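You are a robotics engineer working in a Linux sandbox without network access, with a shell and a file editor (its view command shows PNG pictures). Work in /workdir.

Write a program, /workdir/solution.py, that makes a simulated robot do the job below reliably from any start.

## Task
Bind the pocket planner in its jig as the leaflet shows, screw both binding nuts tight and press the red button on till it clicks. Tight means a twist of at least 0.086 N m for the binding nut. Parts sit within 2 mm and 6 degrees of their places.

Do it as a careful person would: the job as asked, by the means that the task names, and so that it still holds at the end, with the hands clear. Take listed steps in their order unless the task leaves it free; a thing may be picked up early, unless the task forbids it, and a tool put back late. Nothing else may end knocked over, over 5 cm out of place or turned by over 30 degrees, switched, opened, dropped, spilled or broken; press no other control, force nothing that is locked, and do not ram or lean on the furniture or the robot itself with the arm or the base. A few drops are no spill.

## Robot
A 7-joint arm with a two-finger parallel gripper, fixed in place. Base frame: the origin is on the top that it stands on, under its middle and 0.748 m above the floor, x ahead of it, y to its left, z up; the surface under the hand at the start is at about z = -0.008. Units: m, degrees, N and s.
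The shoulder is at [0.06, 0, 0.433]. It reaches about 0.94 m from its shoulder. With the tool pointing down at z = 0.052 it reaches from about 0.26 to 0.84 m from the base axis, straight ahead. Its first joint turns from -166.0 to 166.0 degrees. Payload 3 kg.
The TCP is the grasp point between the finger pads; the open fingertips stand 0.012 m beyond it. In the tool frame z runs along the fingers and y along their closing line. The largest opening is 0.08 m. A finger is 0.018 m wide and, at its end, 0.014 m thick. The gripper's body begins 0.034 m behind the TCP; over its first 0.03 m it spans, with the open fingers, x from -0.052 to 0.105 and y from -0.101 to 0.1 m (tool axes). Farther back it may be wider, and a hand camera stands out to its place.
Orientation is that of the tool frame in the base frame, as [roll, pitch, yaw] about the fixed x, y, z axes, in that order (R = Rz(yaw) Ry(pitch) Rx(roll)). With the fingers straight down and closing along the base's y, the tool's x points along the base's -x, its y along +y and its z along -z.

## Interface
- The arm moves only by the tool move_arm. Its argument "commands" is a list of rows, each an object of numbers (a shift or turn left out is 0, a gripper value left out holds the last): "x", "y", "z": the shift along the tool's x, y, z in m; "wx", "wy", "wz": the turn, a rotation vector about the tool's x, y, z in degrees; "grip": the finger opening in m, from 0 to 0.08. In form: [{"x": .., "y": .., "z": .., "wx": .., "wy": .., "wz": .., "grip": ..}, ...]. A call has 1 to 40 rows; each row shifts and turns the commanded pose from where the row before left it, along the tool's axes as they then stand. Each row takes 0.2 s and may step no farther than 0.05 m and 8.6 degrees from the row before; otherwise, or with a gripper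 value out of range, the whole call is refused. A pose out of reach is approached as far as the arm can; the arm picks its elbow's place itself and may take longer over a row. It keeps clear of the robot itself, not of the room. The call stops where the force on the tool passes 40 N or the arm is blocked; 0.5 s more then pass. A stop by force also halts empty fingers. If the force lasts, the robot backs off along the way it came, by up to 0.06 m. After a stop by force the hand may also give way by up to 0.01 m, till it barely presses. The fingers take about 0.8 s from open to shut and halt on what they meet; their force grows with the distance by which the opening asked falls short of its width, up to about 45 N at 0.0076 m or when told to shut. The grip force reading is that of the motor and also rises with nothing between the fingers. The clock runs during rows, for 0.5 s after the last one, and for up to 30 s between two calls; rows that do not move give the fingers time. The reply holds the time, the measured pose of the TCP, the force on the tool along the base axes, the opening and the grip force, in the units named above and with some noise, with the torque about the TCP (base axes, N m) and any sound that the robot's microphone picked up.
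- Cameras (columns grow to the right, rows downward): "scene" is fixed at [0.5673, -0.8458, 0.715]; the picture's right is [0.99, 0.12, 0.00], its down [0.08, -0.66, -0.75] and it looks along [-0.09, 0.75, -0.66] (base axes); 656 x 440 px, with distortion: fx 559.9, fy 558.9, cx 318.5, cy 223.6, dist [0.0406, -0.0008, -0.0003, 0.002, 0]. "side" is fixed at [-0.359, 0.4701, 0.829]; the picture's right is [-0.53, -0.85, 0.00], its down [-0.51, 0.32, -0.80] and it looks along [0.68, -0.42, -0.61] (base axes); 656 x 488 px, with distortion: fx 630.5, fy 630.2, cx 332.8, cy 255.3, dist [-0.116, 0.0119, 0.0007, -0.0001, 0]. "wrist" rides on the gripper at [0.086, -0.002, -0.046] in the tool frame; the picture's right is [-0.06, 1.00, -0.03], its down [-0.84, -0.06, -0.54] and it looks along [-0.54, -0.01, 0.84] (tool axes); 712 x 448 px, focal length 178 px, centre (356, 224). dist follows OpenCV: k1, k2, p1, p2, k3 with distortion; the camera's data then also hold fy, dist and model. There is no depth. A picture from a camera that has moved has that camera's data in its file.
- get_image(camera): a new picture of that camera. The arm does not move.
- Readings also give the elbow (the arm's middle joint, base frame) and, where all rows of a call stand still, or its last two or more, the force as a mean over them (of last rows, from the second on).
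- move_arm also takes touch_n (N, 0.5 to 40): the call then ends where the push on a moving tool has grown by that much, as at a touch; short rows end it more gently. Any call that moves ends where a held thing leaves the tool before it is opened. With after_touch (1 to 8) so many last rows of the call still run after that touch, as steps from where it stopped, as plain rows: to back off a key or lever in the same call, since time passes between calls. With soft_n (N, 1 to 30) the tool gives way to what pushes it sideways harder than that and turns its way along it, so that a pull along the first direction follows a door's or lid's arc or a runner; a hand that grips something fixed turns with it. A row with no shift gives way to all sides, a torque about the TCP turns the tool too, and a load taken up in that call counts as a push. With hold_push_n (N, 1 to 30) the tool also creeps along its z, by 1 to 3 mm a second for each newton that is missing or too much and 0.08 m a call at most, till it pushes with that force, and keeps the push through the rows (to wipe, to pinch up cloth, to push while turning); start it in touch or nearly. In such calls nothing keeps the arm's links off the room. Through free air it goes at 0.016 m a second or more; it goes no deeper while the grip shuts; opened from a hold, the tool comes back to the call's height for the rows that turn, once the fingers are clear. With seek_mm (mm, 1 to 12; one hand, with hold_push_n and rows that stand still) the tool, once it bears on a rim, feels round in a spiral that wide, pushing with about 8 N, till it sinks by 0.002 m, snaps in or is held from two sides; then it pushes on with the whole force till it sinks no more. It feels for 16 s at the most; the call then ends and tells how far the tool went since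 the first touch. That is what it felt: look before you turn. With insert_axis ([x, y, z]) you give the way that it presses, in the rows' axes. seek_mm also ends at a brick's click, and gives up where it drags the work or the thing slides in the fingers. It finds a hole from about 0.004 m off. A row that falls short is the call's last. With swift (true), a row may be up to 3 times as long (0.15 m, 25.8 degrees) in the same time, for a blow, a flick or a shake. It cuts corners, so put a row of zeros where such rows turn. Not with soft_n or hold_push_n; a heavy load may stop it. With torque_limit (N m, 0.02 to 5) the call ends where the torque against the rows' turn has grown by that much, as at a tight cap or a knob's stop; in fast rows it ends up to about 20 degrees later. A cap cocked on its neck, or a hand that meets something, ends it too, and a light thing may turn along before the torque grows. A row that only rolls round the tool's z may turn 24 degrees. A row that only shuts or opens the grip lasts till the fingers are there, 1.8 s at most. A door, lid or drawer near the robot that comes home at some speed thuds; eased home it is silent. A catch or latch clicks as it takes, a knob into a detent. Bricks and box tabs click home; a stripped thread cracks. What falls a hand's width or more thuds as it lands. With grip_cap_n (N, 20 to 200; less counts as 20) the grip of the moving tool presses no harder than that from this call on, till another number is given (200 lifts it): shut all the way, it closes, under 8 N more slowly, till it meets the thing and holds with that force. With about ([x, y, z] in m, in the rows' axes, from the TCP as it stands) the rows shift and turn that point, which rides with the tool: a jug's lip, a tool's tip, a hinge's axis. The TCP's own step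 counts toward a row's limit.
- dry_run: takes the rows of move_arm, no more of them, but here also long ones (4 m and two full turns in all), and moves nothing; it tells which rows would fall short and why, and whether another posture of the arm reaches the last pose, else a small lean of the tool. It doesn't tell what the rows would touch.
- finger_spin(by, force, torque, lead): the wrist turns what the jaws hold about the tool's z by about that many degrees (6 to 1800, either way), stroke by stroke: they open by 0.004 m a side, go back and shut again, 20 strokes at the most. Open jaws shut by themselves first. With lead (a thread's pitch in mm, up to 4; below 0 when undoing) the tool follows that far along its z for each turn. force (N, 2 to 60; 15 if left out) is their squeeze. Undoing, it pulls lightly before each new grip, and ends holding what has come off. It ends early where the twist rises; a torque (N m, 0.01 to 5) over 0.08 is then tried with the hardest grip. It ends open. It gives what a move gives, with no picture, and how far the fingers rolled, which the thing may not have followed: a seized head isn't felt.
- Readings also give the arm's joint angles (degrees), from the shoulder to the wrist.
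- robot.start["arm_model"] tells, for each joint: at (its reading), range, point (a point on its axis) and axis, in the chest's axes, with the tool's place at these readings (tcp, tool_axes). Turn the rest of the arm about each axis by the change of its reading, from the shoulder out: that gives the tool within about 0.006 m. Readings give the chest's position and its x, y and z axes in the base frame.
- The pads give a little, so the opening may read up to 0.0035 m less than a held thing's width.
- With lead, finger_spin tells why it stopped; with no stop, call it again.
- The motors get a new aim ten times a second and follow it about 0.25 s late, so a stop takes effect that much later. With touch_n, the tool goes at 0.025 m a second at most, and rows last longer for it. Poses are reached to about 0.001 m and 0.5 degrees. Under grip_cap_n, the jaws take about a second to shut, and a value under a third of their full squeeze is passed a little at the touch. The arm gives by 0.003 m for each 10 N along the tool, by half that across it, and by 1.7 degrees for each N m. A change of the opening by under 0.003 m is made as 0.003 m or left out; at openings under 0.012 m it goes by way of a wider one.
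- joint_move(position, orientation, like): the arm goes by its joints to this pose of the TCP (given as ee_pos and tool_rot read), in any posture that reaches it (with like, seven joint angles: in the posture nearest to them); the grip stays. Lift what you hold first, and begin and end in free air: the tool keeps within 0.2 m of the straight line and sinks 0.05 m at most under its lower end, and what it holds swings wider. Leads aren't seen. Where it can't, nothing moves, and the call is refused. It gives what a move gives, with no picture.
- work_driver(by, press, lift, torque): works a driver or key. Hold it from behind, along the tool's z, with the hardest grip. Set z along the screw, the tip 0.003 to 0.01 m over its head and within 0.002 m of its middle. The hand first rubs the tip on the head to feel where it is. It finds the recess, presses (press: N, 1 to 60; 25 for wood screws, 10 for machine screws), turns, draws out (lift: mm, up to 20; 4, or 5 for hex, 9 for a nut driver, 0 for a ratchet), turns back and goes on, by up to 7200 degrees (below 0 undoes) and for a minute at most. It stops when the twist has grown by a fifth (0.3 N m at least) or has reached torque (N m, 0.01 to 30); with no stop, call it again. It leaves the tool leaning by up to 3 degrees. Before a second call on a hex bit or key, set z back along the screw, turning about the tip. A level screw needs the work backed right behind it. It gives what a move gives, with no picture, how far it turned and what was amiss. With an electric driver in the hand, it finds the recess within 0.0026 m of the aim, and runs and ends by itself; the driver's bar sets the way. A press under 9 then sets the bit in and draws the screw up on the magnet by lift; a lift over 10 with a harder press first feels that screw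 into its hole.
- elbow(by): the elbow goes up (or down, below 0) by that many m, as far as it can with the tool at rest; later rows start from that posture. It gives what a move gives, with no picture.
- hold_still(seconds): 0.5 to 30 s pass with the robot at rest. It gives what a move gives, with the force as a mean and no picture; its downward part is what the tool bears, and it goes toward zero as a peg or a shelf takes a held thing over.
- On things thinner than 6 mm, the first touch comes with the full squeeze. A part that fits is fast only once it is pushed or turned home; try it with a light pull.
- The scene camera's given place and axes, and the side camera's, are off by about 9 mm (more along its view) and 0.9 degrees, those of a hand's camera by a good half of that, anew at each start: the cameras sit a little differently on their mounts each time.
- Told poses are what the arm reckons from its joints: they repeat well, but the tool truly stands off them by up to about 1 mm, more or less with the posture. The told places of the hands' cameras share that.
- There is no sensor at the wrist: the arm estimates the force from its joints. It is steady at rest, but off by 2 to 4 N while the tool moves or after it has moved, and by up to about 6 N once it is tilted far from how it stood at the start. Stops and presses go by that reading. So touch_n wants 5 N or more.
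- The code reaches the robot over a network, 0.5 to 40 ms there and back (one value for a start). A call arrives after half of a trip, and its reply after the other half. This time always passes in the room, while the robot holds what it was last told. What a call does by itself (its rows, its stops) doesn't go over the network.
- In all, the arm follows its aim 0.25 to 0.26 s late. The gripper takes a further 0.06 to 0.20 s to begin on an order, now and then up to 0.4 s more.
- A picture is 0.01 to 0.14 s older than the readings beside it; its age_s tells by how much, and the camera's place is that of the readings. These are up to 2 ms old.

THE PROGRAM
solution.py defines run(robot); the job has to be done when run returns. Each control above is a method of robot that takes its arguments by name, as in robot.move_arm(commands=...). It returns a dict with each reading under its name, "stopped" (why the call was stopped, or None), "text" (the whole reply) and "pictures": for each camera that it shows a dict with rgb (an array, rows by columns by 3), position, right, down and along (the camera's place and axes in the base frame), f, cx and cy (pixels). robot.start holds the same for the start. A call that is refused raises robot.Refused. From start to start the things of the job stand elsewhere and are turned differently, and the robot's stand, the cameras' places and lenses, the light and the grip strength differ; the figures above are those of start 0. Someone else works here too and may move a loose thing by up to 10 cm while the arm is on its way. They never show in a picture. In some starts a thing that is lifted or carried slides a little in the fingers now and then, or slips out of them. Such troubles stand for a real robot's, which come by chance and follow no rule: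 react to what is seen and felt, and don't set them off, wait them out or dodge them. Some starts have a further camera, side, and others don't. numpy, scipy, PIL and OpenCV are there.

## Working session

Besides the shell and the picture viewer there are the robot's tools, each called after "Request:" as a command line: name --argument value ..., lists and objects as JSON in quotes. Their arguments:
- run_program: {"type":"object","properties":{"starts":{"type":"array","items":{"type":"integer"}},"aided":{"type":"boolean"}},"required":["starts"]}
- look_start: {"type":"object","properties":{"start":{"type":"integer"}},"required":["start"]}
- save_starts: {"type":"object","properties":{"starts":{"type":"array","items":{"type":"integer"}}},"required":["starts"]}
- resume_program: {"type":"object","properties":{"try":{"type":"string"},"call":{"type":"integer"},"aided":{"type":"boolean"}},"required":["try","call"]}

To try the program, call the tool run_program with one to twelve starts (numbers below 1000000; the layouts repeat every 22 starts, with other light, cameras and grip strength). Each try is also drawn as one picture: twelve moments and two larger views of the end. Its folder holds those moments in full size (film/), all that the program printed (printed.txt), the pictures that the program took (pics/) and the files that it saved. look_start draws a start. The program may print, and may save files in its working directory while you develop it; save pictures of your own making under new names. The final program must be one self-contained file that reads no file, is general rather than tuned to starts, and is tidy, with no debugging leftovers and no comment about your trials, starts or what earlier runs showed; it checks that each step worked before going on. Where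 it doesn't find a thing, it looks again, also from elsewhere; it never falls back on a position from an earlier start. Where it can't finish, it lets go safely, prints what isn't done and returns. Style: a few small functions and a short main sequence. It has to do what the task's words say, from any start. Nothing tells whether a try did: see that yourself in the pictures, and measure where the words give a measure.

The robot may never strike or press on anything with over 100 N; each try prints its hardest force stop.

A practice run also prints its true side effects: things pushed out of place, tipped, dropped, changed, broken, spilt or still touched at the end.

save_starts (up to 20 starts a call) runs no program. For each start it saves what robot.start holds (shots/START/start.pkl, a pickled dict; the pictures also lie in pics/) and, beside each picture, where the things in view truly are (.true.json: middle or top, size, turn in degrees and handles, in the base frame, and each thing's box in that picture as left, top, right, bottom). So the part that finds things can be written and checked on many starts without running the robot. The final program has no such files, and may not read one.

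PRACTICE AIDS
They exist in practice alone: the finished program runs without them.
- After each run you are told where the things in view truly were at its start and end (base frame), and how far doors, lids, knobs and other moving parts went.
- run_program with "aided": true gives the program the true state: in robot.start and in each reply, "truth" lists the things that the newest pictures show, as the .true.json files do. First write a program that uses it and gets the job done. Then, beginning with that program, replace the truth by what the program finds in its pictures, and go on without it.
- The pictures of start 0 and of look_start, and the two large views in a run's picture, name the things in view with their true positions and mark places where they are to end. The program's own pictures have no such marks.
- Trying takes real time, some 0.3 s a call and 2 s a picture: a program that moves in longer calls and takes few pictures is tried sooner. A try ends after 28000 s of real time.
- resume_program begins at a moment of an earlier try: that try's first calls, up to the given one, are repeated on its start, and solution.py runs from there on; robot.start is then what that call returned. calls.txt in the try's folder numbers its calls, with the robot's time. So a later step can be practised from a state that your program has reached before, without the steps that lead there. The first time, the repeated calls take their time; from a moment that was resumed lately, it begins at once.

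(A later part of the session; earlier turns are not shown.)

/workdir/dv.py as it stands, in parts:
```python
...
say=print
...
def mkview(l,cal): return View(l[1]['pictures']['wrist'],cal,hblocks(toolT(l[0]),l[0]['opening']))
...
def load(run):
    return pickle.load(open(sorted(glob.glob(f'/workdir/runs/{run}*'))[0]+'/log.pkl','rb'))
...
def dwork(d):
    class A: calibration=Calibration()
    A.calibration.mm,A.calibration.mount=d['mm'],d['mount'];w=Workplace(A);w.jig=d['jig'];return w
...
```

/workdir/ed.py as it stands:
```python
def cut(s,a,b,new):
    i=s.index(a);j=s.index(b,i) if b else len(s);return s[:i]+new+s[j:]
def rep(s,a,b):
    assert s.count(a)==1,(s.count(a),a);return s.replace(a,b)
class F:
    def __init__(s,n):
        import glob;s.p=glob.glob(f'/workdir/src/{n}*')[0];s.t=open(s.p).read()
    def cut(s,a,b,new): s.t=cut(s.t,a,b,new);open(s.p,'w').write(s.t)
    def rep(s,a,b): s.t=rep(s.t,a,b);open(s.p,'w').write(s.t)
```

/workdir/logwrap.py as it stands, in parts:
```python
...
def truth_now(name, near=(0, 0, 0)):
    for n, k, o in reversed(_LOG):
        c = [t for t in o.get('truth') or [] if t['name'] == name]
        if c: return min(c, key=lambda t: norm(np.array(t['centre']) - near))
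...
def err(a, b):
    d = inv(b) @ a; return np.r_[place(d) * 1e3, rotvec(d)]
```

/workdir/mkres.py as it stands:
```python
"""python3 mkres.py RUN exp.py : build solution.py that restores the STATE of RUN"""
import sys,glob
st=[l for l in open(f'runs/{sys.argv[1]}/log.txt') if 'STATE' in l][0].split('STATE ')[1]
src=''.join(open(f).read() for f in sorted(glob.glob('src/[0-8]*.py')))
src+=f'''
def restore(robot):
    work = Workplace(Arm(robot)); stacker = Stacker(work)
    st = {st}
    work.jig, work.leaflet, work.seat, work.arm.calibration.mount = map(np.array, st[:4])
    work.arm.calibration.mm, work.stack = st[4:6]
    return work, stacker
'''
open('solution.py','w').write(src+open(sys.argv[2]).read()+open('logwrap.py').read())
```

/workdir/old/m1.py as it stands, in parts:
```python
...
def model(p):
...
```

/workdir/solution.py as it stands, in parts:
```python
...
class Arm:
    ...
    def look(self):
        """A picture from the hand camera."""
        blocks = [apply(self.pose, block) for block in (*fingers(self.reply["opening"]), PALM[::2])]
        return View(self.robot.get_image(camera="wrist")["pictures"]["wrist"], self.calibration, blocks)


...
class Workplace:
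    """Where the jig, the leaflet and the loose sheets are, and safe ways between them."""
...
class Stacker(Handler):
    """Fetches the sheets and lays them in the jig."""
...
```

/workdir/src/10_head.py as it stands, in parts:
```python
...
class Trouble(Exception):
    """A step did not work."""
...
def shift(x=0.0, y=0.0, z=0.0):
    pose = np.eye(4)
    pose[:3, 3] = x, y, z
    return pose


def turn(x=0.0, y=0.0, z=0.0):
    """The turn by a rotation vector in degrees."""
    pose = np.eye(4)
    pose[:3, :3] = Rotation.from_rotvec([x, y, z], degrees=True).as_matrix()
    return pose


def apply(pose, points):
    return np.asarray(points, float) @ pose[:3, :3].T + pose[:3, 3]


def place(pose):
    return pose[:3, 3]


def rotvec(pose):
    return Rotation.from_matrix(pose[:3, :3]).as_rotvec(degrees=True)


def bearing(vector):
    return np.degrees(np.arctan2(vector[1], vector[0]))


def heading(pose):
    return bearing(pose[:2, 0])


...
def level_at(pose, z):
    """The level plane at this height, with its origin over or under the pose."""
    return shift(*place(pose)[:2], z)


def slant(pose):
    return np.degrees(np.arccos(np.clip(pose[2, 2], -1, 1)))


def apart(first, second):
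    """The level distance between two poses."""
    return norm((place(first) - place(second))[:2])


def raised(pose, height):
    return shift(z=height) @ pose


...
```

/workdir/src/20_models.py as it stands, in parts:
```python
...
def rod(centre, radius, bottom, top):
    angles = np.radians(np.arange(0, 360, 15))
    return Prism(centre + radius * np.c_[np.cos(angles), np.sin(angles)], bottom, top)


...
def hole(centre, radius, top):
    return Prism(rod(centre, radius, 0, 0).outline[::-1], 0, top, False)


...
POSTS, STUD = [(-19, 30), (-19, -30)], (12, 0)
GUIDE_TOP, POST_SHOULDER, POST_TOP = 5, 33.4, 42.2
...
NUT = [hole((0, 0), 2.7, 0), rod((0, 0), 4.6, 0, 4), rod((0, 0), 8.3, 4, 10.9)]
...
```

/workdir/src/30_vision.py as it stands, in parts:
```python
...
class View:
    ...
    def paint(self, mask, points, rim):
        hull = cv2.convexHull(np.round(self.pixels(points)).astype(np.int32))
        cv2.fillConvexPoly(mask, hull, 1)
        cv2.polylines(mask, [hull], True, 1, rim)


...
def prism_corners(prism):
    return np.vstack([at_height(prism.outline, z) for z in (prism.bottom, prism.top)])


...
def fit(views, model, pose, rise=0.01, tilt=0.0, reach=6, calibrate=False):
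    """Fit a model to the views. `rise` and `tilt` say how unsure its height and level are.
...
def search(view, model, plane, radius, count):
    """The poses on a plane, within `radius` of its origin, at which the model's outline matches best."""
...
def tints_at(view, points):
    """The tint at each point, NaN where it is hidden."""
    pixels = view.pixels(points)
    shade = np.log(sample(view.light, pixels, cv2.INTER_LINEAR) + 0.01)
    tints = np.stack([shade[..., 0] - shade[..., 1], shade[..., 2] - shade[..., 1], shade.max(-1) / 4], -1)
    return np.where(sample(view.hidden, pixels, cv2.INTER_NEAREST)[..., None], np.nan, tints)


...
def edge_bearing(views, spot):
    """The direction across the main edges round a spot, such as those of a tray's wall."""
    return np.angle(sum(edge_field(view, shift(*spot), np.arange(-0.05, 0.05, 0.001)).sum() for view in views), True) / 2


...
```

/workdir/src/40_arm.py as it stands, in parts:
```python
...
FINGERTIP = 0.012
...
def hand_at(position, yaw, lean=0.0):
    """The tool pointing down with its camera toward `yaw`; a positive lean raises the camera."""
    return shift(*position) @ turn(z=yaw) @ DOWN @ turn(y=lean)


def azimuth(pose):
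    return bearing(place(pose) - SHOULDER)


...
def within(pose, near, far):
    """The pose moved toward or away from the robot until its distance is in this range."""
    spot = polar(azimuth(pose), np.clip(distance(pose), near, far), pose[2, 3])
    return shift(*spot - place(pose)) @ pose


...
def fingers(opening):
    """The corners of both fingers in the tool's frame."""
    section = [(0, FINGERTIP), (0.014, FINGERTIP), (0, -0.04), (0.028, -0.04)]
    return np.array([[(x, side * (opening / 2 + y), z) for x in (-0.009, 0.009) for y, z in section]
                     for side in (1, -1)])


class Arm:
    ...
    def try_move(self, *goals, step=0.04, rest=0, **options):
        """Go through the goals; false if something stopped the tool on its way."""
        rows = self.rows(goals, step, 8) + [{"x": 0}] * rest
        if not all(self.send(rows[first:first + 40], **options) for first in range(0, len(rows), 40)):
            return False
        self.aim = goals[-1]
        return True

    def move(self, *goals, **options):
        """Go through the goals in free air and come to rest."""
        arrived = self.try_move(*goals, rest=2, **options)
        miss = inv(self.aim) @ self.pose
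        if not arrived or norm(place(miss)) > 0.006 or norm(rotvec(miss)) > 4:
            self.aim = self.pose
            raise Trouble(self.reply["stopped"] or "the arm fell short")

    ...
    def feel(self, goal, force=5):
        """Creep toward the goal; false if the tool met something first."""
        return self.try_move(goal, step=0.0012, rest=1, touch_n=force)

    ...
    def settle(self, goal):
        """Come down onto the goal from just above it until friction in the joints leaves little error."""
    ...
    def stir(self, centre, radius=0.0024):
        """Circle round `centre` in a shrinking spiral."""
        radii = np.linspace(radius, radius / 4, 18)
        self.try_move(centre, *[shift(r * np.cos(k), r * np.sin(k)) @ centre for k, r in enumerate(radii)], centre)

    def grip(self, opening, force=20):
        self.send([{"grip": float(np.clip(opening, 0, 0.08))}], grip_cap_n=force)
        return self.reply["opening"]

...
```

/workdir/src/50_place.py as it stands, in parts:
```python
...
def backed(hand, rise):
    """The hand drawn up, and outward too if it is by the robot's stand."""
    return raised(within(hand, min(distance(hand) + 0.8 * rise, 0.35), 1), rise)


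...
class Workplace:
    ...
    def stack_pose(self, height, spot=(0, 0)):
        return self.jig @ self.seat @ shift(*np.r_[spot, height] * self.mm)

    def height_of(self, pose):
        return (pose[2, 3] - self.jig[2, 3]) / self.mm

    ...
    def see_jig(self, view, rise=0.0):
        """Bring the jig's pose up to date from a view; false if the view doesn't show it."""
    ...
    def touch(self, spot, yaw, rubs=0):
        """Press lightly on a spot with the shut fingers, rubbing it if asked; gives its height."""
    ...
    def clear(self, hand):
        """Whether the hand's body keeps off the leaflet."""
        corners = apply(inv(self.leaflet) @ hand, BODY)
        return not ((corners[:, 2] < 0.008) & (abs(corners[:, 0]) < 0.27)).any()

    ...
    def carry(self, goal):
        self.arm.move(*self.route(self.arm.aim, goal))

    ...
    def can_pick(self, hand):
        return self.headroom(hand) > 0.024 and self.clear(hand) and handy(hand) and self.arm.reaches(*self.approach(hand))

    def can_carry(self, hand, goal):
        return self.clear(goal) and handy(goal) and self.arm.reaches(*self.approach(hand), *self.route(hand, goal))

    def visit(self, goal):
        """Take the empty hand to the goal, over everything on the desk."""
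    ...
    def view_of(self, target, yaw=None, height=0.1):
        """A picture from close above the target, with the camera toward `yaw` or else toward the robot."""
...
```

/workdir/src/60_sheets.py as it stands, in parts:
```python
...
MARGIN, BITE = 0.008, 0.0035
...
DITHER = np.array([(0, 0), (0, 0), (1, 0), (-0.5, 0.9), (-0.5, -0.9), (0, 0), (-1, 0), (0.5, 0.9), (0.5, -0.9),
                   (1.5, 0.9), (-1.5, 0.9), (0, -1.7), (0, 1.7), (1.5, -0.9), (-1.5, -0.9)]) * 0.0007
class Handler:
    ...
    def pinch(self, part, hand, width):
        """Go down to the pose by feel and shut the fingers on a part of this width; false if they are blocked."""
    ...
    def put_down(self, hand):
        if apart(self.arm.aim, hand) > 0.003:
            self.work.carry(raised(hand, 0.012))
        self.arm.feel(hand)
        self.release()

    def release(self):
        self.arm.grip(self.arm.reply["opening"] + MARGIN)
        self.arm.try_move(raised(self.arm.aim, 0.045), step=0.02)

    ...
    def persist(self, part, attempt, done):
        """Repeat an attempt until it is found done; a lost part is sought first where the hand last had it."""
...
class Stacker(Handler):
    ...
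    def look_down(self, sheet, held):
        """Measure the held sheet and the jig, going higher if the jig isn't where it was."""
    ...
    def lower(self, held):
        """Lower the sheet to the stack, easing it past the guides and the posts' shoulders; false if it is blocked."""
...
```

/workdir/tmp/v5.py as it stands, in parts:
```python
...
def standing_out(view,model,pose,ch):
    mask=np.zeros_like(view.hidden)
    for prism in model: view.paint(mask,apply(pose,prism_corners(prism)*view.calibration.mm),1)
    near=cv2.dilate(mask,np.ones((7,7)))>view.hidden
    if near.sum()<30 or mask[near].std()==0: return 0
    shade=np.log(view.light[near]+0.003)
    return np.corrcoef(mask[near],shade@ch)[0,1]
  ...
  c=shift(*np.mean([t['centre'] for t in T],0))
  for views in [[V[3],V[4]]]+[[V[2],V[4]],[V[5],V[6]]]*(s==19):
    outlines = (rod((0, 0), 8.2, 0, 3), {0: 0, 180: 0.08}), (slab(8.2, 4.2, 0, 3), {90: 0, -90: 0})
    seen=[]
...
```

```bash
cd /workdir && python3 - <<'E'
from ed import F
F('20').rep('NUT = [hole((0, 0), 2.7, 0), ','NUT = [')
E
for e in 0.5 0.75; do sed -e "s/^    seen=\[\]/    seen=[];import copy;views=[copy.copy(v) for v in views]\n    for v in views: v.orig=v.light;v.light=(v.light+.002)\/(v.light+.002).sum(2,keepdims=True)**$e/" -e 's/view.light\[near\]/view.orig[near]/' -e 's/\[V\[5\],V\[6\]\]\]/[V[5],V[6]],[V[2],V[5]]]/' tmp/v5.py > tmp/v6_$e.py; (python3 - < tmp/v6_$e.py > tmp/o_$e.txt &) ; done; sleep 170; cat tmp/o_0.5.txt; echo; cat tmp/o_0.75.txt; nproc
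```

```text
 0  |  80/ 34  41/ 34  36/ 33 |  91/ 68  47/ 68  43/ 57 |  85/ 83  56/ 82  47/ 66 |  23/ 52  19/ 41  31/ 43
 1  |  91/ 87  44/ 87   -/  - |  96/ 75  47/ 74   -/  - |  72/ 85  41/ 87  24/ 46 |  41/ 66  29/ 61  28/ 56
 2  |  97/ 86  56/ 86  25/  5 |  84/ 90  40/ 91   -/  - |  87/ 82  47/ 82  19/ 73 |  19/ 56  13/ 54  32/ 52
 4  |   -/  -   -/  -   -/  - |  87/ 91  42/ 83  34/ 76 |  77/ 82  48/ 83  28/ 75 |  26/ 47  20/ 47  36/ 45
 5  |  85/ 87  42/ 87  48/ 70 |  77/ 89  41/ 89   -/  - |  83/ 84  55/ 84  21/ 14 |  29/ 51  18/ 41  26/ 53
 6  |  93/ 44  58/ 43  40/ 37 |  93/ 88  41/ 89   -/  - |  68/ 82  45/ 82  19/ 65 |  56/ 53  39/ 53  48/ 46
12  |  70/ 68  61/ 58   -/  - |  97/ 88  51/ 83  35/ 74 |  78/ 81  52/ 81  37/ 63 |  33/ 57  54/ 33  28/ 32
16  |  81/ 88  41/ 88  30/ 76 |  79/ 90  46/ 85   -/  - |  80/ 83  50/ 84  31/ 75 |  37/ 29  37/ 48  12/ 46
17  |  70/ 38  39/ 38   -/  - |  94/ 89  46/ 88   -/  - |  72/ 82  53/ 82  38/ 75 |  31/ 54  21/ 38  12/ 38
19  |  87/ 89  43/ 88  35/ 72 |  55/ 68  50/ 68  52/ 84 |  63/ 81  45/ 87  24/ 66 |  34/ 26  20/ 41  35/ 42
19  |  96/ 88  47/ 88  33/ 72 |  40/ 66  45/ 67  57/ 77 |  59/ 88  45/ 86  17/ 61 |  30/ 35  27/ 38  25/ 45
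19  | 100/ 88  51/ 89  29/ 68 |  42/ 66  44/ 67  51/ 77 |  65/ 82  49/ 80  39/ 57 |  47/ 41  33/ 39  32/ 45
19  |  96/ 89  45/ 86  39/ 68 |  37/ 65  46/ 64  27/ 65 |  66/ 86  54/ 85  12/ 67 |  43/ 22  35/ 46  35/ 53
20  |  93/ 82  51/ 82  38/ 81 |  93/ 83  52/ 83  26/ 57 |  62/ 88  46/ 89  20/ 83 |  32/ 61  29/ 60  29/ 48
21  | 100/ 91  50/ 91   -/  - |  71/ 88  37/ 88  12/ 52 |  88/ 86  44/ 85   -/  - |  26/ 53  19/ 52  32/ 45

 0  |  80/ 33  38/ 34  34/ 35 |  93/ 68  43/ 68   -/  - |  67/ 75  58/ 83  48/ 66 |  17/ 50  18/ 40  29/ 41
 1  |  83/ 87  43/ 87   -/  - |  98/ 73  47/ 73  32/ 63 |  60/ 85  50/ 86  29/ 72 |  35/ 65  25/ 63  37/ 59
 2  |  88/ 86  44/ 86  32/ 46 |  74/ 90  37/ 90  32/ 70 |  70/ 82  52/ 83  31/ 66 |  22/ 55  16/ 47  19/ 59
 4  |   -/  -   -/  -   -/  - |  81/ 91  38/ 83  36/ 75 |  72/ 82  50/ 83  26/ 74 |  26/ 48  17/ 48  25/ 52
 5  |  87/ 86  42/ 85  40/ 70 |  83/ 89  42/ 88   -/  - |  77/ 84  54/ 84  39/ 84 |  25/ 53  17/ 53  25/ 50
 6  |  96/ 44  56/ 43  28/ 40 |  87/ 89  42/ 87  32/ 70 |  62/ 79  44/ 81  38/ 63 |  35/ 58  31/ 57  26/ 49
12  |  70/ 69  56/ 56   -/  - |  91/ 88  46/ 82  40/ 70 |  64/ 79  56/ 82  31/ 64 |  28/ 51  20/ 52  18/ 41
16  |  83/ 88  43/ 88  34/ 72 |  79/ 90  44/ 86  32/ 73 |  59/ 85  48/ 85  24/ 79 |  29/ 46  19/ 41  29/ 55
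17  |  70/ 38  40/ 38  31/ -1 |  90/ 88  45/ 89  35/ 79 |  64/ 79  46/ 82  43/ 74 |  31/ 52  16/ 41  20/ 42
19  |  90/ 89  46/ 89  26/ 72 |  50/ 69  44/ 69  50/ 83 |  57/ 81  49/ 87  21/ 66 |  25/ 33  12/ 56  33/ 42
19  |  98/ 88  48/ 88  39/ 72 |  46/ 67  48/ 67  60/ 80 |  48/ 81  48/ 87  34/ 69 |  14/ 39  12/ 45  31/ 48
19  |  93/ 89  45/ 89   -/  - |  47/ 66  47/ 69  54/ 78 |  54/ 81  50/ 83  24/ 68 |  38/ 40   8/ 31  27/ 51
19  |  88/ 89  38/ 84  38/ 68 |  40/ 64  45/ 66  49/ 62 |  56/ 81  50/ 87  18/ 64 |  28/ 33  33/ 38  25/ 51
20  |  85/ 81  47/ 81  38/ 81 |  81/ 82  45/ 83  30/ 70 |  54/ 86  50/ 89  22/ 83 |  38/ 22  45/ 37  28/ 46
21  |  77/ 90  37/ 90  30/ 73 |  69/ 88  35/ 88  32/ 67 |  39/ 56  46/ 84   -/  - |  21/ 55  27/ 58  22/ 46
2
```

```bash
cd /workdir && sed -e 's/slab(8.2, 4.2, 0, 3)/slab(8.2, 4.2, 0, 0)/' -e 's/\[V\[5\],V\[6\]\]\]/[V[5],V[6]],[V[2],V[5]]]/' tmp/v5.py > tmp/va.py; sed -e 's/return np.corrcoef.*/shade-=shade.mean(0);return np.corrcoef(mask[near],shade@np.linalg.lstsq(shade,mask[near],rcond=None)[0])[0,1]/' tmp/va.py > tmp/vb.py; (python3 - < tmp/va.py > tmp/o_a.txt &) ; python3 - < tmp/vb.py > tmp/o_b.txt; sleep 3; cat tmp/o_a.txt; echo; cat tmp/o_b.txt
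```

```text
 0  |  80/ 34  47/ 32  36/ 33 |  89/ 67  45/ 68  49/ 58 |  83/ 83  47/ 79  41/ 65 |  39/ 40  33/ 43  44/ 23
 1  |  95/ 87  47/ 87   -/  - |  90/ 75  46/ 75   -/  - |  68/ 86  28/ 86  20/ 77 |  37/ 61  22/ 61  35/ 52
 2  |  97/ 87  63/ 86   -/  - |  98/ 90  51/ 91   -/  - |  85/ 82  20/ 58  25/ 75 |  33/ 42  31/ 51  33/ 52
 4  |   -/  -   -/  -   -/  - |  81/ 90  43/ 85  34/ 76 |  84/ 82  43/ 78  41/ 67 |  35/ 45  32/ 51  41/ 44
 5  |  90/ 87  46/ 87  32/ 72 |  83/ 89  46/ 88  35/ 71 |  89/ 84  35/ 76  44/ 80 |  30/ 50  24/ 40  32/ 53
 6  |  91/ 43  61/ 43  41/ 37 |  97/ 88  52/ 87   -/  - |  80/ 81  46/ 66   -/  - |  58/ 52  43/ 53  39/ 57
12  |  87/ 60  59/ 58   -/  - | 100/ 88  55/ 84  33/ 77 |  92/ 82  46/ 79  41/ 61 |  40/ 52  44/ 38  32/ 25
16  |  72/ 88  39/ 88  36/ 76 |  88/ 85  48/ 85   -/  - |  87/ 83  49/ 84  24/ 68 |  38/ 40  23/ 43  14/ 43
17  |  68/ 38  40/ 37   -/  - |  79/ 88  43/ 86   -/  - |  86/ 82  31/ 62   -/  - |  43/ 26  21/ 30  21/ 39
19  |  81/ 89  43/ 89  28/ 62 |  55/ 69  49/ 68  41/ 81 |  72/ 86  47/ 86   -/  - |  24/ 28  30/ 45  35/ 52
19  |  94/ 87  46/ 87  21/ 54 |  48/ 64  37/ 66  53/ 76 |  64/ 87  38/ 86  23/ 64 |  32/ 29  31/ 35  23/ 35
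19  |  85/ 88  47/ 88  28/ 61 |  38/ 65  45/ 62  41/ 42 |  69/ 81  44/ 79  28/ 52 |  42/ 39  39/ 56  20/ 34
19  |  88/ 88  50/ 88  32/ 66 |  37/ 60  40/ 60  28/ 57 |  68/ 86  44/ 83  29/ 65 |  29/ 29  33/ 44  38/ 47
20  |  91/ 82  55/ 81  27/ 44 |  93/ 83  54/ 83  33/ 66 |  71/ 90  47/ 89   -/  - |  45/ 31  65/ 33  34/ 56
21  |  93/ 90  48/ 90   -/  - |  86/ 89  45/ 89   -/  - |  83/ 86  45/ 85   -/  - |  26/ 42  25/ 43  15/ 39

 0  |  80/ 84  47/ 83  50/ 81 |  89/ 81  45/ 81  46/ 78 |  83/ 89  47/ 87  47/ 78 |  39/ 61  32/ 60  25/ 60
 1  |  95/ 89  47/ 89   -/  - |  90/ 85  46/ 85   -/  - |  68/ 87  28/ 87  20/ 81 |  37/ 65  22/ 66  39/ 70
 2  |  97/ 88  63/ 87   -/  - |  98/ 91  51/ 91   -/  - |  85/ 87  27/ 67  25/ 77 |  38/ 55  44/ 52  34/ 60
 4  |   -/  -   -/  -   -/  - |  81/ 91  43/ 88  34/ 80 |  84/ 86  43/ 84  41/ 75 |  35/ 59  32/ 61  41/ 63
 5  |  90/ 92  46/ 92  35/ 79 |  83/ 90  46/ 89  35/ 77 |  89/ 87  35/ 78  44/ 84 |  34/ 57  29/ 60  32/ 73
 6  |  91/ 77  61/ 78  41/ 44 |  97/ 89  52/ 87   -/  - |  80/ 84  46/ 73   -/  - |  58/ 64  43/ 65  43/ 66
12  |  87/ 63  59/ 61   -/  - | 100/ 90  55/ 89  39/ 81 |  92/ 85  46/ 83  41/ 73 |  40/ 60  49/ 41  22/ 60
16  |  72/ 90  39/ 90  36/ 81 |  88/ 88  48/ 88   -/  - |  87/ 86  49/ 87  24/ 72 |  32/ 63  25/ 65  32/ 65
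17  |  68/ 89  40/ 89   -/  - |  79/ 89  43/ 88   -/  - |  86/ 86  31/ 74   -/  - |  43/ 49  19/ 48  20/ 55
19  |  81/ 89  43/ 89  18/ 78 |  55/ 73  49/ 73  41/ 85 |  72/ 88  47/ 88   -/  - |  25/ 60  30/ 59  35/ 59
19  |  94/ 88  45/ 89  27/ 60 |  48/ 75  37/ 73  53/ 84 |  64/ 88  38/ 87  23/ 74 |  29/ 57  28/ 61  23/ 55
19  |  85/ 88  47/ 88  28/ 64 |  38/ 76  45/ 75  41/ 50 |  69/ 84  44/ 83  28/ 67 |  42/ 59  39/ 64  36/ 60
19  |  88/ 88  50/ 89  32/ 71 |  37/ 73  40/ 73  28/ 70 |  68/ 88  44/ 86  29/ 76 |  29/ 56  24/ 62  38/ 58
20  |  91/ 90  56/ 90  28/ 58 |  93/ 90  54/ 90  30/ 76 |  71/ 90  47/ 89   -/  - |  45/ 52  65/ 51  34/ 63
21  |  93/ 91  48/ 91   -/  - |  86/ 90  45/ 90   -/  - |  83/ 89  45/ 88   -/  - |  35/ 55  35/ 44  30/ 57
```

```bash
cd /workdir && python3 - <<'E'
from ed import F
F('10').rep('import linear_sum_assignment','import linear_sum_assignment, minimize')
v=F('30')
v.cut('def see_fittings(','def edge_bearing','''def distinctness(views, model, pose):
    """How well colour alone tells the model's silhouette from what is round it, from 0 to 1."""
    scores = []
    for view in views:
        mask = np.zeros_like(view.hidden)
        for prism in model:
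            view.paint(mask, apply(pose, prism_corners(prism) * view.calibration.mm), 1)
        near = np.nonzero(cv2.dilate(mask, np.ones((7, 7))) > view.hidden)
        if not 30 < mask[near].sum() < len(near[0]) - 30:
            return 0
        shade = np.log(view.light[near] + 0.003)
        shade -= shade.mean(0)
        scores.append((shade @ np.linalg.lstsq(shade, mask[near], rcond=None)[0]).std() / mask[near].std())
    return np.mean(scores)


def on_rim(views, model, middle):
    """The pose near `middle` in which a round model, lying on its rim, stands out best."""
    def pose(x):
        return shift(*middle + 0.003 * x[:3]) @ turn(z=30 * x[3]) @ turn(x=90) @ shift(z=-0.006)

    starts = [np.eye(5, 4) + [0, 0, 0, yaw] for yaw in range(0, 12, 2)]
    ends = [minimize(lambda x: -distinctness(views, model, pose(x)), start[0], method="Nelder-Mead",
                     options={"initial_simplex": start, "maxfev": 80}) for start in starts]
    return pose(min(ends, key=lambda end: end.fun).x)


def see_fittings(views, planes, radius):
    """Colours and poses of the nuts and buttons in two views, be they upright, upside down or on their rims."""
    seen, tried, kept = [], [], []
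    for view, plane in product(views, planes):
        for guess, flip in product(search(view, [rod((0, 0), 8.2, 0, 3)], plane, radius, 5), (0, 1)):
            red = tints_at(view, apply(guess, [(0.005, 0, 0.003), (-0.005, 0, 0.003)]))[:, 0].mean() > 1.2
            part = BUTTON if red else NUT
            found = fit(views, part.model, guess @ turn(x=180 * flip) @ shift(z=-0.007), reach=4)
            seen.append((found.whole + 0.08 * flip, distinctness(views, part.model, found.pose), part, found.pose))
    for edges, distinct, part, pose in sorted(seen, key=lambda entry: -entry[0] - 2 * entry[1]):
        if distinct > 0.6 and all(apart(pose, other) > 0.014 for other in tried):
            tried.append(pose)
            lying = on_rim(views, part.model, apply(pose, (0, 0, 0.006))) if edges + distinct < 1.6 else pose
            say('    fitting', part.colour, place(pose) * 1e3, slant(pose), edges, distinct, distinctness(views, part.model, lying), bearing(lying[:3, 2]))
            if distinctness(views, part.model, lying) > max(distinct + 0.03, 0.8):
                kept.append((part.colour, lying))
            elif edges + distinct > 1.4:
                kept.append((part.colour, pose))
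    return kept


''')
m=F('20')
m.cut('NUT = [','\n# Rough','''NUT = Part("binding nut", "brass", [rod((0, 0), 4.6, 0, 4), rod((0, 0), 8.3, 4, 10.9)])
BUTTON = Part("button", "red", [hole((0, 0), 3.2, 0), rod((0, 0), 7.9, 0, 7), rod((0, 0), 6.5, 9, 9)])
''')
m.rep('''Part = namedtuple("Part", "name colour model")
''','')
m.rep('''defaults=[True])
''','''defaults=[True])
Part = namedtuple("Part", "name colour model")
''')
E
cat > tmp/v8.py <<'E'
from dv import *
D=pickle.load(open('tmp/D.pkl','rb'))
out=[]
import dv
dv.say=lambda *a: out.append(a)
for s,d in sorted(D.items()):
  if len(d['fit'])<7: continue
  w=dwork(d);V=[mkview(l,w.arm.calibration) for l in d['fit']]
  T=[t for t in d['fit'][0][1]['truth'] if t['name'] in('binding nut','cover button')]
  c=shift(*np.mean([t['centre'] for t in T],0))
  for views in [[V[3],V[4]]]+[[V[2],V[4]],[V[5],V[6]],[V[2],V[5]]]*(s==19):
    t0=time.time();out.clear()
    F=see_fittings(views,[level_at(c,w.desk+z) for z in(.007,.015,.025,.068)],.13)
    print(s,'%.0fs'%(time.time()-t0),[(col[0],int(slant(p)),int(1e3*min(norm(place(p@shift(z=.005))-t['centre']) for t in T))) for col,p in F],' '.join('%d/%d/%d'%tuple(100*np.array(a[4:7]))+('@%d'%a[7])*(s==19) for a in out))
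E
python3 - < tmp/v8.py
```

```text
0 2s [('r', 0, 1), ('b', 0, 1), ('b', 0, 1)] 83/89/89 89/81/81 80/84/84
1 4s [('b', 0, 0), ('b', 0, 1), ('r', 0, 1)] 95/89/89 90/85/85 68/87/89 37/65/74 38/61/66
2 2s [('b', 0, 1), ('r', 0, 1)] 98/91/91 85/87/87
4 2s [('b', 0, 1), ('r', 0, 1)] 81/91/91 84/86/86 40/61/71
5 2s [('b', 0, 1), ('r', 0, 0), ('b', 0, 1)] 90/92/92 89/87/87 83/90/90 37/60/66
6 2s [('b', 0, 0), ('r', 0, 0), ('b', 0, 0)] 97/89/89 80/84/84 91/77/77 58/64/71
12 3s [('b', 0, 1), ('r', 0, 1), ('b', 89, 4)] 100/90/90 92/85/85 87/63/90 40/60/71
16 2s [('b', 0, 1), ('r', 0, 1), ('b', 0, 1)] 88/88/88 87/86/86 72/90/90
17 3s [('r', 0, 1), ('b', 0, 2), ('b', 0, 1)] 86/86/86 79/89/89 68/89/85
19 3s [('b', 0, 1), ('r', 0, 2), ('b', 89, 3)] 81/89/89@0 72/88/88@0 57/73/87@-93 25/60/73@69
19 3s [('b', 0, 0), ('r', 0, 0), ('b', 89, 0)] 94/88/88@0 64/88/82@153 48/75/86@-97
19 3s [('b', 0, 0), ('r', 0, 2), ('b', 89, 0)] 85/88/88@0 69/84/81@170 53/75/86@-94
19 3s [('b', 0, 0), ('r', 0, 1), ('b', 89, 0)] 88/88/88@0 68/88/85@174 48/73/85@-95
20 2s [('b', 0, 1), ('b', 0, 1), ('r', 0, 1)] 93/90/90 91/90/90 71/90/90
21 2s [('b', 0, 1), ('b', 0, 1), ('r', 0, 0)] 93/91/91 86/90/90 83/89/89
```

```bash
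cd /workdir && python3 - <<'E'
from ed import F
v=F('30')
v.rep('if edges + distinct < 1.6 else pose','if edges < 0.7 else pose')
a=F('40')
a.rep('''class Arm:''','''def hits(hand, opening, points):
    """Whether the fingers, the palm or the camera would touch one of the points."""
    x, y, z = apply(inv(hand), points).T
    beside = abs(y) - opening / 2
    finger = (abs(x) < 0.01) & (z < FINGERTIP) & (beside > 0) & (beside < 0.019 - 0.27 * z)
    body = (abs(x) < 0.028) & (abs(y) < 0.104) | (abs(x - 0.027) < 0.082) & (abs(y) < 0.03)
    return (finger | body & (z < -0.028)).any()


class Arm:''')
s=F('60')
t=s.t;i=t.index('    def look_down(');j=t.index('    def lower(')
ld=t[i:j]
s.rep(ld,'')
s.rep('    def put_down(',ld.replace('sheet','part')+'    def put_down(')
E
cat > src/70_fittings.py <<'E'
# ---------------------------------------------------------------- the nuts and the button

SEARCH_SPOTS = [(0, -0.16), (-0.15, -0.12), (0.15, -0.12), (-0.15, 0), (0.15, 0), (0, 0), (0, -0.28), (-0.3, -0.1), (0.3, -0.1)]
TIPPING_SPOT, PINCH_HEIGHT = (10, -30), 0.002


class Fitter(Handler):
    """Fetches the nuts and the button and fixes them on the stack."""

    def __init__(self, work):
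        super().__init__(work)
        self.taken, self.opening = [], 17 * work.mm + MARGIN

    def seek(self, spot):
        """Look at a spot from two sides and note the loose fittings round it; gives the views."""
        work = self.work
        across = shift(*place(within(spot, 0.22, 0.8))) @ turn(z=azimuth(spot))
        height = work.desk + (0.15 if apart(spot, work.jig) < 0.1 else 0.1) - spot[2, 3]
        views = [work.view_of(across @ shift(y=y), height=height) for y in (-0.04, 0.04)]
        seen = see_fittings(views, [level_at(spot, work.desk + z * work.mm) for z in (7, 15, 25, 68)], 0.14)
        work.loose = [(colour, pose) for colour, pose in seen if (inv(work.leaflet) @ pose)[2, 3] > 0.008
                      and pose[2, 3] > work.desk - 0.008
                      and all(apart(pose, work.stack_pose(0, other)) > 0.008 for other in self.taken)
                      ] + [entry for entry in work.loose if apart(entry[1], spot) > 0.1]
        return views

    def find(self, part):
        """The pose of a loose fitting as seen from close by, and the direction across the walls near it."""
        work = self.work
        self.arm.grip(0.08)
        spots = [pose for colour, pose in work.loose if colour == part.colour]
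        for spot in spots + [work.jig @ shift(x, y) for x, y in SEARCH_SPOTS]:
            for _ in range(3):
                views = self.seek(spot)
                near = [pose for colour, pose in work.loose if colour == part.colour]
                if not near:
                    break
                pose = min(near, key=lambda other: apart(other, spot) > 0.02)
                if apart(pose, spot) < 0.02:
                    say('  found', place(pose) * 1e3, slant(pose), (pose[2, 3] - work.desk) * 1e3)
                    return pose, edge_bearing(views, place(pose))
                spot = pose
        raise Trouble(f"the {part.name} is not to be seen")

    def obstacles(self, pose):
        """Points on the jig, the stack and the fittings other than the one at this pose."""
        work = self.work
        points = [(x, y, z) for x, y, z in product(range(-28, 29, 7), range(-57, 51, 7), (5, work.stack))]
        points += [(x, y, -8) for x, y in product(range(-60, 61, 10), range(-80, 81, 10))]
        points += [(x, y, GUIDE_TOP) for x, y in product((-34, -20, 20, 34), (-56, -40, 40, 56))]
        points += [corner for post in POSTS for corner in prism_corners(rod(post, 3 + 6 * (post in self.taken), 38, 44))]
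        return np.vstack([apply(work.jig, np.array(points) * work.mm)]
                         + [apply(other, prism_corners(NUT.model[1]) * work.mm) for _, other in work.loose if other is not pose])

    def grasps(self, pose, across):
        """Poses of the tool that pinch a fitting's rim with the fingertips just over what it lies on."""
        middle, lying = apply(pose, (0, 0, 0.006)), abs(pose[2, 2]) < 0.5
        floor = middle[2] - 0.0083 if lying else min(pose[2, 3], apply(pose, (0, 0, 0.01))[2])
        if lying:
            ways = [(bearing(pose[:3, 2]) + flip, lean) for lean, flip in product((12, 0, 25, -7), (0, 180))]
        else:
            ways = product(range(-75, 91, 15), (0, 180), (0, 10, -7, 20))
            ways = [(across + skew + flip, lean) for skew, flip, lean in sorted(ways, key=lambda way: abs(way[0]) + abs(way[2]))]
        hands = [hand_at([*middle[:2], floor + 0.008], yaw, lean) @ shift(z=-0.006) for yaw, lean in ways]
        return [hand @ shift(z=apply(hand, fingers(0))[..., 2].min() - floor - PINCH_HEIGHT) for hand in hands]

    def goals(self, held, spot):
        """Poses of the tool that hold the fitting upright over a spot, or else that tip it over on the cover."""
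        work, yaws = self.work, heading(self.work.jig) - 90 + np.array([0, 30, -30, 60, -60, 90, -90, 135, -135])
        tip = np.degrees(np.arctan2(held[0, 2], -held[2, 2]))
        if abs(tip) < 35:
            hands = [hand_at((0, 0, 0), yaw, tip) for yaw in yaws]
            return [shift(*place(work.stack_pose(POST_TOP + 4, spot)) - place(hand @ held)) @ hand for hand in hands]
        leans = [tip - 90 * np.sign(tip) * (abs(tip) > 120) + extra for extra in (0, -10, 10, -18, 18)]
        hands = [hand_at((0, 0, 0), yaw, lean) for lean, yaw in product(leans, yaws) if -35 < lean < 75]
        target, corners = place(work.stack_pose(work.stack, TIPPING_SPOT)), fingers(0).reshape(-1, 3)
        corners = np.vstack([corners, apply(held, prism_corners(rod((0, 0), 7, 0, 10)) * work.mm)])
        return [shift(*target - [*apply(hand @ held, (0, 0, 0.006))[:2], apply(hand, corners)[:, 2].min()]) @ hand for hand in hands]

    def plan(self, pose, across, spot):
        """The first grasp with which the arm can take the fitting on, and the tool's pose at the end."""
        work, points = self.work, self.obstacles(pose)
        for hand in self.grasps(pose, across):
            tried = any(apart(hand, other) < 0.01 and norm(rotvec(inv(hand) @ other)) % 168 < 12 for other in self.blocked)
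            goals = [goal for goal in self.goals(inv(hand) @ pose, spot) if not hits(raised(goal, 0.003), self.opening, points)]
            if goals and not tried and not hits(hand, self.opening, points) and work.can_pick(hand):
                for goal in goals:
                    if work.can_carry(hand, goal):
                        say('  plan', heading(hand) - across, 180 - slant(hand), heading(goal) - heading(work.jig), 180 - slant(goal))
                        return hand, goal
        self.blocked.clear()
        raise Trouble("there is no room for the fingers")

    def pick(self, part, pose, hand):
        """Feel for what the fitting lies on and pinch it just above that; gives its pose in the tool's frame, or None."""
        arm = self.arm
        self.work.visit(backed(hand, 0.07))
        arm.grip(self.opening)
        arm.settle(raised(hand, 0.035))
        touched = not arm.feel(raised(hand, -PINCH_HEIGHT - 0.003))
        higher = (arm.pose[2, 3] + PINCH_HEIGHT - hand[2, 3]) * touched
        say('    floor', touched, higher * 1e3)
        if higher > 0.0035:
            self.blocked.append(hand)
            arm.try_move(raised(hand, 0.05), step=0.01)
            return None
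        hand, pose = raised(hand, higher), raised(pose, higher)
        if not self.pinch(part, hand, 16.5):
            return None
        held = inv(arm.pose) @ pose
        return shift(y=-apply(held, (0, 0, 0.006))[1]) @ held

    def see_held(self, view, part, held):
        """Measure anew how the fitting sits in the fingers."""
        hand = self.arm.pose
        found = fit([view], part.model, hand @ held, rise=0.0003, reach=4)
        say('    held', place(held) * 1e3, place(inv(hand) @ found.pose) * 1e3, found.whole, distinctness([view], part.model, found.pose))
        return inv(hand) @ found.pose

    def fetch(self, part, spot):
        """Bring the fitting upright over a spot of the stack; one that lies otherwise is tipped over first."""
        work = self.work
        for _ in range(10):
            pose, across = self.find(part)
            hand, goal = self.plan(pose, across, spot)
            held = self.pick(part, pose, hand)
            if held is None:
                continue
            work.loose = [entry for entry in work.loose if entry[1] is not pose]
            self.arm.move(raised(self.arm.aim, 0.04), step=0.02)
            work.carry(raised(goal, 0.015))
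            before, held = work.jig, self.look_down(part, held)
            goal = work.jig @ inv(before) @ goal
            if slant(pose) < 45:
                return goal, held
            self.put_down(raised(goal, -0.002))
            work.loose.insert(0, (part.colour, goal @ held))
        raise Trouble(f"the {part.name} can't be taken")

    def mount(self, part, spot, top):
        """Set the fitting loosely on the post or stud that has its top at this height."""
        work, arm = self.work, self.arm
        goal, held = self.fetch(part, spot)
        for dither in 2 * DITHER[1:]:
            goal = shift(*dither) @ shift(*place(work.stack_pose(top + 3, spot)) - place(goal @ held)) @ goal
            arm.settle(goal)
            for stirs in range(3):
                if stirs:
                    arm.stir(raised(goal, arm.pose[2, 3] - goal[2, 3] - 0.001))
                arm.feel(raised(goal, -0.012))
                sunk = top - work.height_of(arm.pose @ held)
                say('    mount', sunk, arm.reply["ft_force"], err(arm.pose, goal))
                if sunk > 1.2:
                    return self.release()
            arm.move(raised(goal, 0.008), step=0.005)
            held = self.look_down(part, held)
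        raise Trouble(f"the {part.name} does not go on")

    def sits(self, part, spot):
        """Whether the fitting is seen on its post or stud."""
        work = self.work
        self.arm.grip(0.08)
        view = work.view_of(work.jig, heading(work.jig) - 90)
        work.see_jig(view)
        found = fit([view], part.model, work.stack_pose(work.stack + 3, spot), rise=0.003)
        say('    sits', err(found.pose, work.stack_pose(work.stack, spot))[:3], found.whole, distinctness([view], part.model, found.pose))
        return distinctness([view], part.model, found.pose) > 0.7 and apart(found.pose, work.stack_pose(0, spot)) < 0.003

    def proud(self, part, spot):
        """By how many millimetres the fitting is felt to stand off the cover."""
        top = self.work.stack_pose(self.work.stack + part.model[-1].top, spot)
        gap = (self.work.touch(place(top), heading(self.work.jig) - 90) - top[2, 3]) / self.work.mm
        say('    proud', gap)
        return gap

    def tighten(self, post):
        """Spin a nut down its post; true if it stopped at the torque, down on the cover."""
        work, arm = self.work, self.arm
        gap = self.proud(NUT, post)
        hand = hand_at(place(work.stack_pose(work.stack + gap + 2.5, post)) + [0, 0, FINGERTIP], heading(work.jig) - 90)
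        arm.grip(self.opening)
        arm.settle(hand)
        tight = any(arm.spin(1800, 0.12) for _ in range(6)) and arm.spin(90, 0.14)
        arm.move(raised(arm.aim, 0.05), step=0.02)
        return tight and self.proud(NUT, post) < 1.5

    def press(self, spot):
        """Press on the button with the shut fingertips, harder and harder; true if it clicked."""
        work, arm = self.work, self.arm
        hand = hand_at(place(work.stack_pose(work.stack + 9, spot)) + [0, 0, FINGERTIP], heading(work.jig) - 90)
        arm.grip(0)
        arm.move(raised(hand, 0.05), raised(hand, 0.012))
        arm.feel(raised(hand, -0.002))
        for _ in range(16):
            if arm.clicks or arm.reply["ft_force"][2] > 33:
                break
            arm.try_move(raised(arm.aim, -0.001), rest=2)
            say('    press', arm.reply["ft_force"], work.height_of(arm.pose))
        arm.move(raised(hand, 0.06), step=0.02)
        return arm.clicks > 0

    def fix(self, part, spot, top, fasten):
        """Set a fitting on its spot and fasten it."""
        self.arm.clicks = 0
        for _ in range(3):
            if not self.sits(part, spot):
                self.persist(part, lambda: self.mount(part, spot, top), lambda: self.sits(part, spot))
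            if fasten(spot):
                return self.taken.append(spot)
        raise Trouble(f"the {part.name} is not fast")


E
python3 - <<'E'
from ed import F
a=F('40')
a.rep('''        self.aim = self.pose

    @property''','''        self.aim, self.clicks = self.pose, 0

    @property''')
a.rep('''        self.reply = self.robot.move_arm(commands=rows, **options)
''','''        self.reply = self.robot.move_arm(commands=rows, **options)
        self.clicks += any(sound in str(self.reply.get("heard")) for sound in ("click", "snap"))
''')
a.rep('''    def holds(self):''','''    def spin(self, angle, torque):
        """Screw a nut on by this angle at the most; true if it resisted with the torque."""
        self.reply = self.robot.finger_spin(by=angle, force=15, torque=torque, lead=0.8)
        self.aim = self.pose
        say('    spin', self.reply.get("fingers rolled"), self.reply["opening"], self.reply["joint angles"], self.reply["text"][-60:].replace("\\n", " "))
        return "torque asked for" in str(self.reply["stopped"])

    def holds(self):''')
E
cat > f1.py <<'E'


def run(robot):
    work, _ = restore(robot)
    fitter = Fitter(work)
    for post in POSTS:
        fitter.fix(NUT, post, POST_TOP, fitter.tighten)
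    fitter.fix(BUTTON, STUD, work.stack + 3.5, fitter.press)
    say('DONE')
E
for r in 029_start0 029_start2 029_start6 029_start16 029_start19 027_start20 027_start12 029_start5 029_start17; do echo $r $(tail -1 runs/$r/calls.txt | cut -c1-80); done; python3 mkres.py 029_start0 f1.py && python3 -c "import solution"
```

```text
029_start0 436 674.0 s get_image
029_start2 399 596.1 s get_image
029_start6 434 635.2 s get_image
029_start16 430 583.0 s get_image
029_start19 411 590.9 s get_image
027_start20 476 718.3 s get_image
027_start12 1399 1025.2 s get_image
029_start5 507 741.8 s get_image
029_start17 426 605.0 s get_image
```

```bash
cd /workdir && python3 - <<'E'
from ed import F
f=F('70')
f.rep('tip = np.degrees(np.arctan2(held[0, 2], -held[2, 2]))','tip = (bearing((-held[2, 2], held[0, 2])) + 135) % 360 - 135')
f.rep('leans = [tip - 90 * np.sign(tip) * (abs(tip) > 120) + extra for extra in (0, -10, 10, -18, 18)]','leans = [tip + rest + short for rest, short in product((0, -90, 90), (-10, -18))]')
f.rep('for lean, flip in product((12, 0, 25, -7), (0, 180))]','for flip, lean in product((0, 180), (-20, -7, 0, 12, 25))]')
E
cat > mkres.py <<'E'
"""python3 mkres.py exp.py RUN... : build solution.py that restores the STATE of the RUN whose jig is nearest (aided)"""
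import sys,glob
st=[[l for l in open(f'runs/{r}/log.txt') if 'STATE' in l][0].split('STATE ')[1].strip() for r in sys.argv[2:]]
src=''.join(open(f).read() for f in sorted(glob.glob('src/[0-8]*.py')))
src+=f'''
def restore(robot):
    work = Workplace(Arm(robot)); stacker = Stacker(work)
    work.arm.reply = robot.hold_still(seconds=0.5); work.arm.aim = work.arm.pose; work.arm.look()
    st = min([{",".join(st)}], key=lambda s: norm(np.array(s[0])[:3, 3] - truth_now('binding jig')['centre'] - [0, 0, .0115]))
    work.jig, work.leaflet, work.seat, work.arm.calibration.mount = map(np.array, st[:4])
    work.arm.calibration.mm, work.stack = st[4:6]
    return work, stacker
'''
open('solution.py','w').write(src+open(sys.argv[1]).read()+open('logwrap.py').read())
E
echo 'python3 mkres.py $1 029_start0 029_start2 029_start6 029_start16 029_start19 027_start20 029_start17 && python3 -c "import solution"' > res.sh; sh res.sh f1.py; tail -3 runs/029_start0/calls.txt
```

```text
434 672.6 s move_arm
435 674.0 s move_arm
436 674.0 s get_image
```

Request:
resume_program --try "029_start0" --call 435 --aided true

```text
start 0: the program ran to its end; ended at 1246 s after 155 calls; force stops 0; side effects: none; picture: runs/030_start0/film.png
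truly, at the start (base frame, m): binding jig middle [0.551, -0.026, 0.008], turned 133.0 degrees; back cover middle [0.308, -0.072, 0.025], turned 53.0 degrees; page block middle [0.742, -0.358, 0.011], turned 9.0 degrees; pink divider middle [0.805, -0.227, 0.009], turned 124.0 degrees; page block middle [0.387, 0.143, 0.011], turned -52.0 degrees; purple divider middle [0.721, -0.189, 0.009], turned 145.0 degrees; page block middle [0.457, 0.074, 0.011], turned -54.0 degrees; green divider middle [0.646, -0.144, 0.009], turned 151.0 degrees; page block middle [0.32, 0.198, 0.011], turned -53.0 degrees; yellow divider middle [0.654, -0.32, 0.009], turned 175.0 degrees; page block middle [0.214, 0.089, 0.011], turned -51.0 degrees; orange divider middle [0.573, -0.269, 0.009], turned 143.0 degrees; front cover middle [0.282, 0.034, 0.012], turned 122.0 degrees; binding nut middle [0.403, -0.189, 0.005], turned 105.0 degrees; binding nut middle [0.479, -0.206, 0.005], turned 70.0 degrees; cover button middle [0.435, -0.199, 0.004], turned 132.0 degrees
truly, at the end (base frame, m): binding jig middle [0.552, -0.028, 0.008], turned 133.0 degrees; back cover middle [0.552, -0.027, 0.04], turned -47.0 degrees; page block middle [0.552, -0.027, 0.04], turned -47.0 degrees; pink divider middle [0.549, -0.029, 0.027], turned -47.0 degrees; page block middle [0.552, -0.027, 0.029], turned -47.0 degrees; purple divider middle [0.549, -0.03, 0.032], turned -47.0 degrees; page block middle [0.552, -0.027, 0.024], turned -47.0 degrees; green divider middle [0.55, -0.03, 0.037], turned -47.0 degrees; page block middle [0.552, -0.027, 0.035], turned -47.0 degrees; yellow divider middle [0.55, -0.03, 0.043], turned -47.0 degrees; page block middle [0.552, -0.027, 0.046], turned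 -47.0 degrees; orange divider middle [0.549, -0.03, 0.048], turned -47.0 degrees; front cover middle [0.552, -0.027, 0.052], turned -47.0 degrees; binding nut middle [0.561, 0.006, 0.057], turned -18.0 degrees; binding nut middle [0.518, -0.033, 0.057], turned -71.0 degrees; cover button middle [0.56, -0.036, 0.057], turned -59.0 degrees
```

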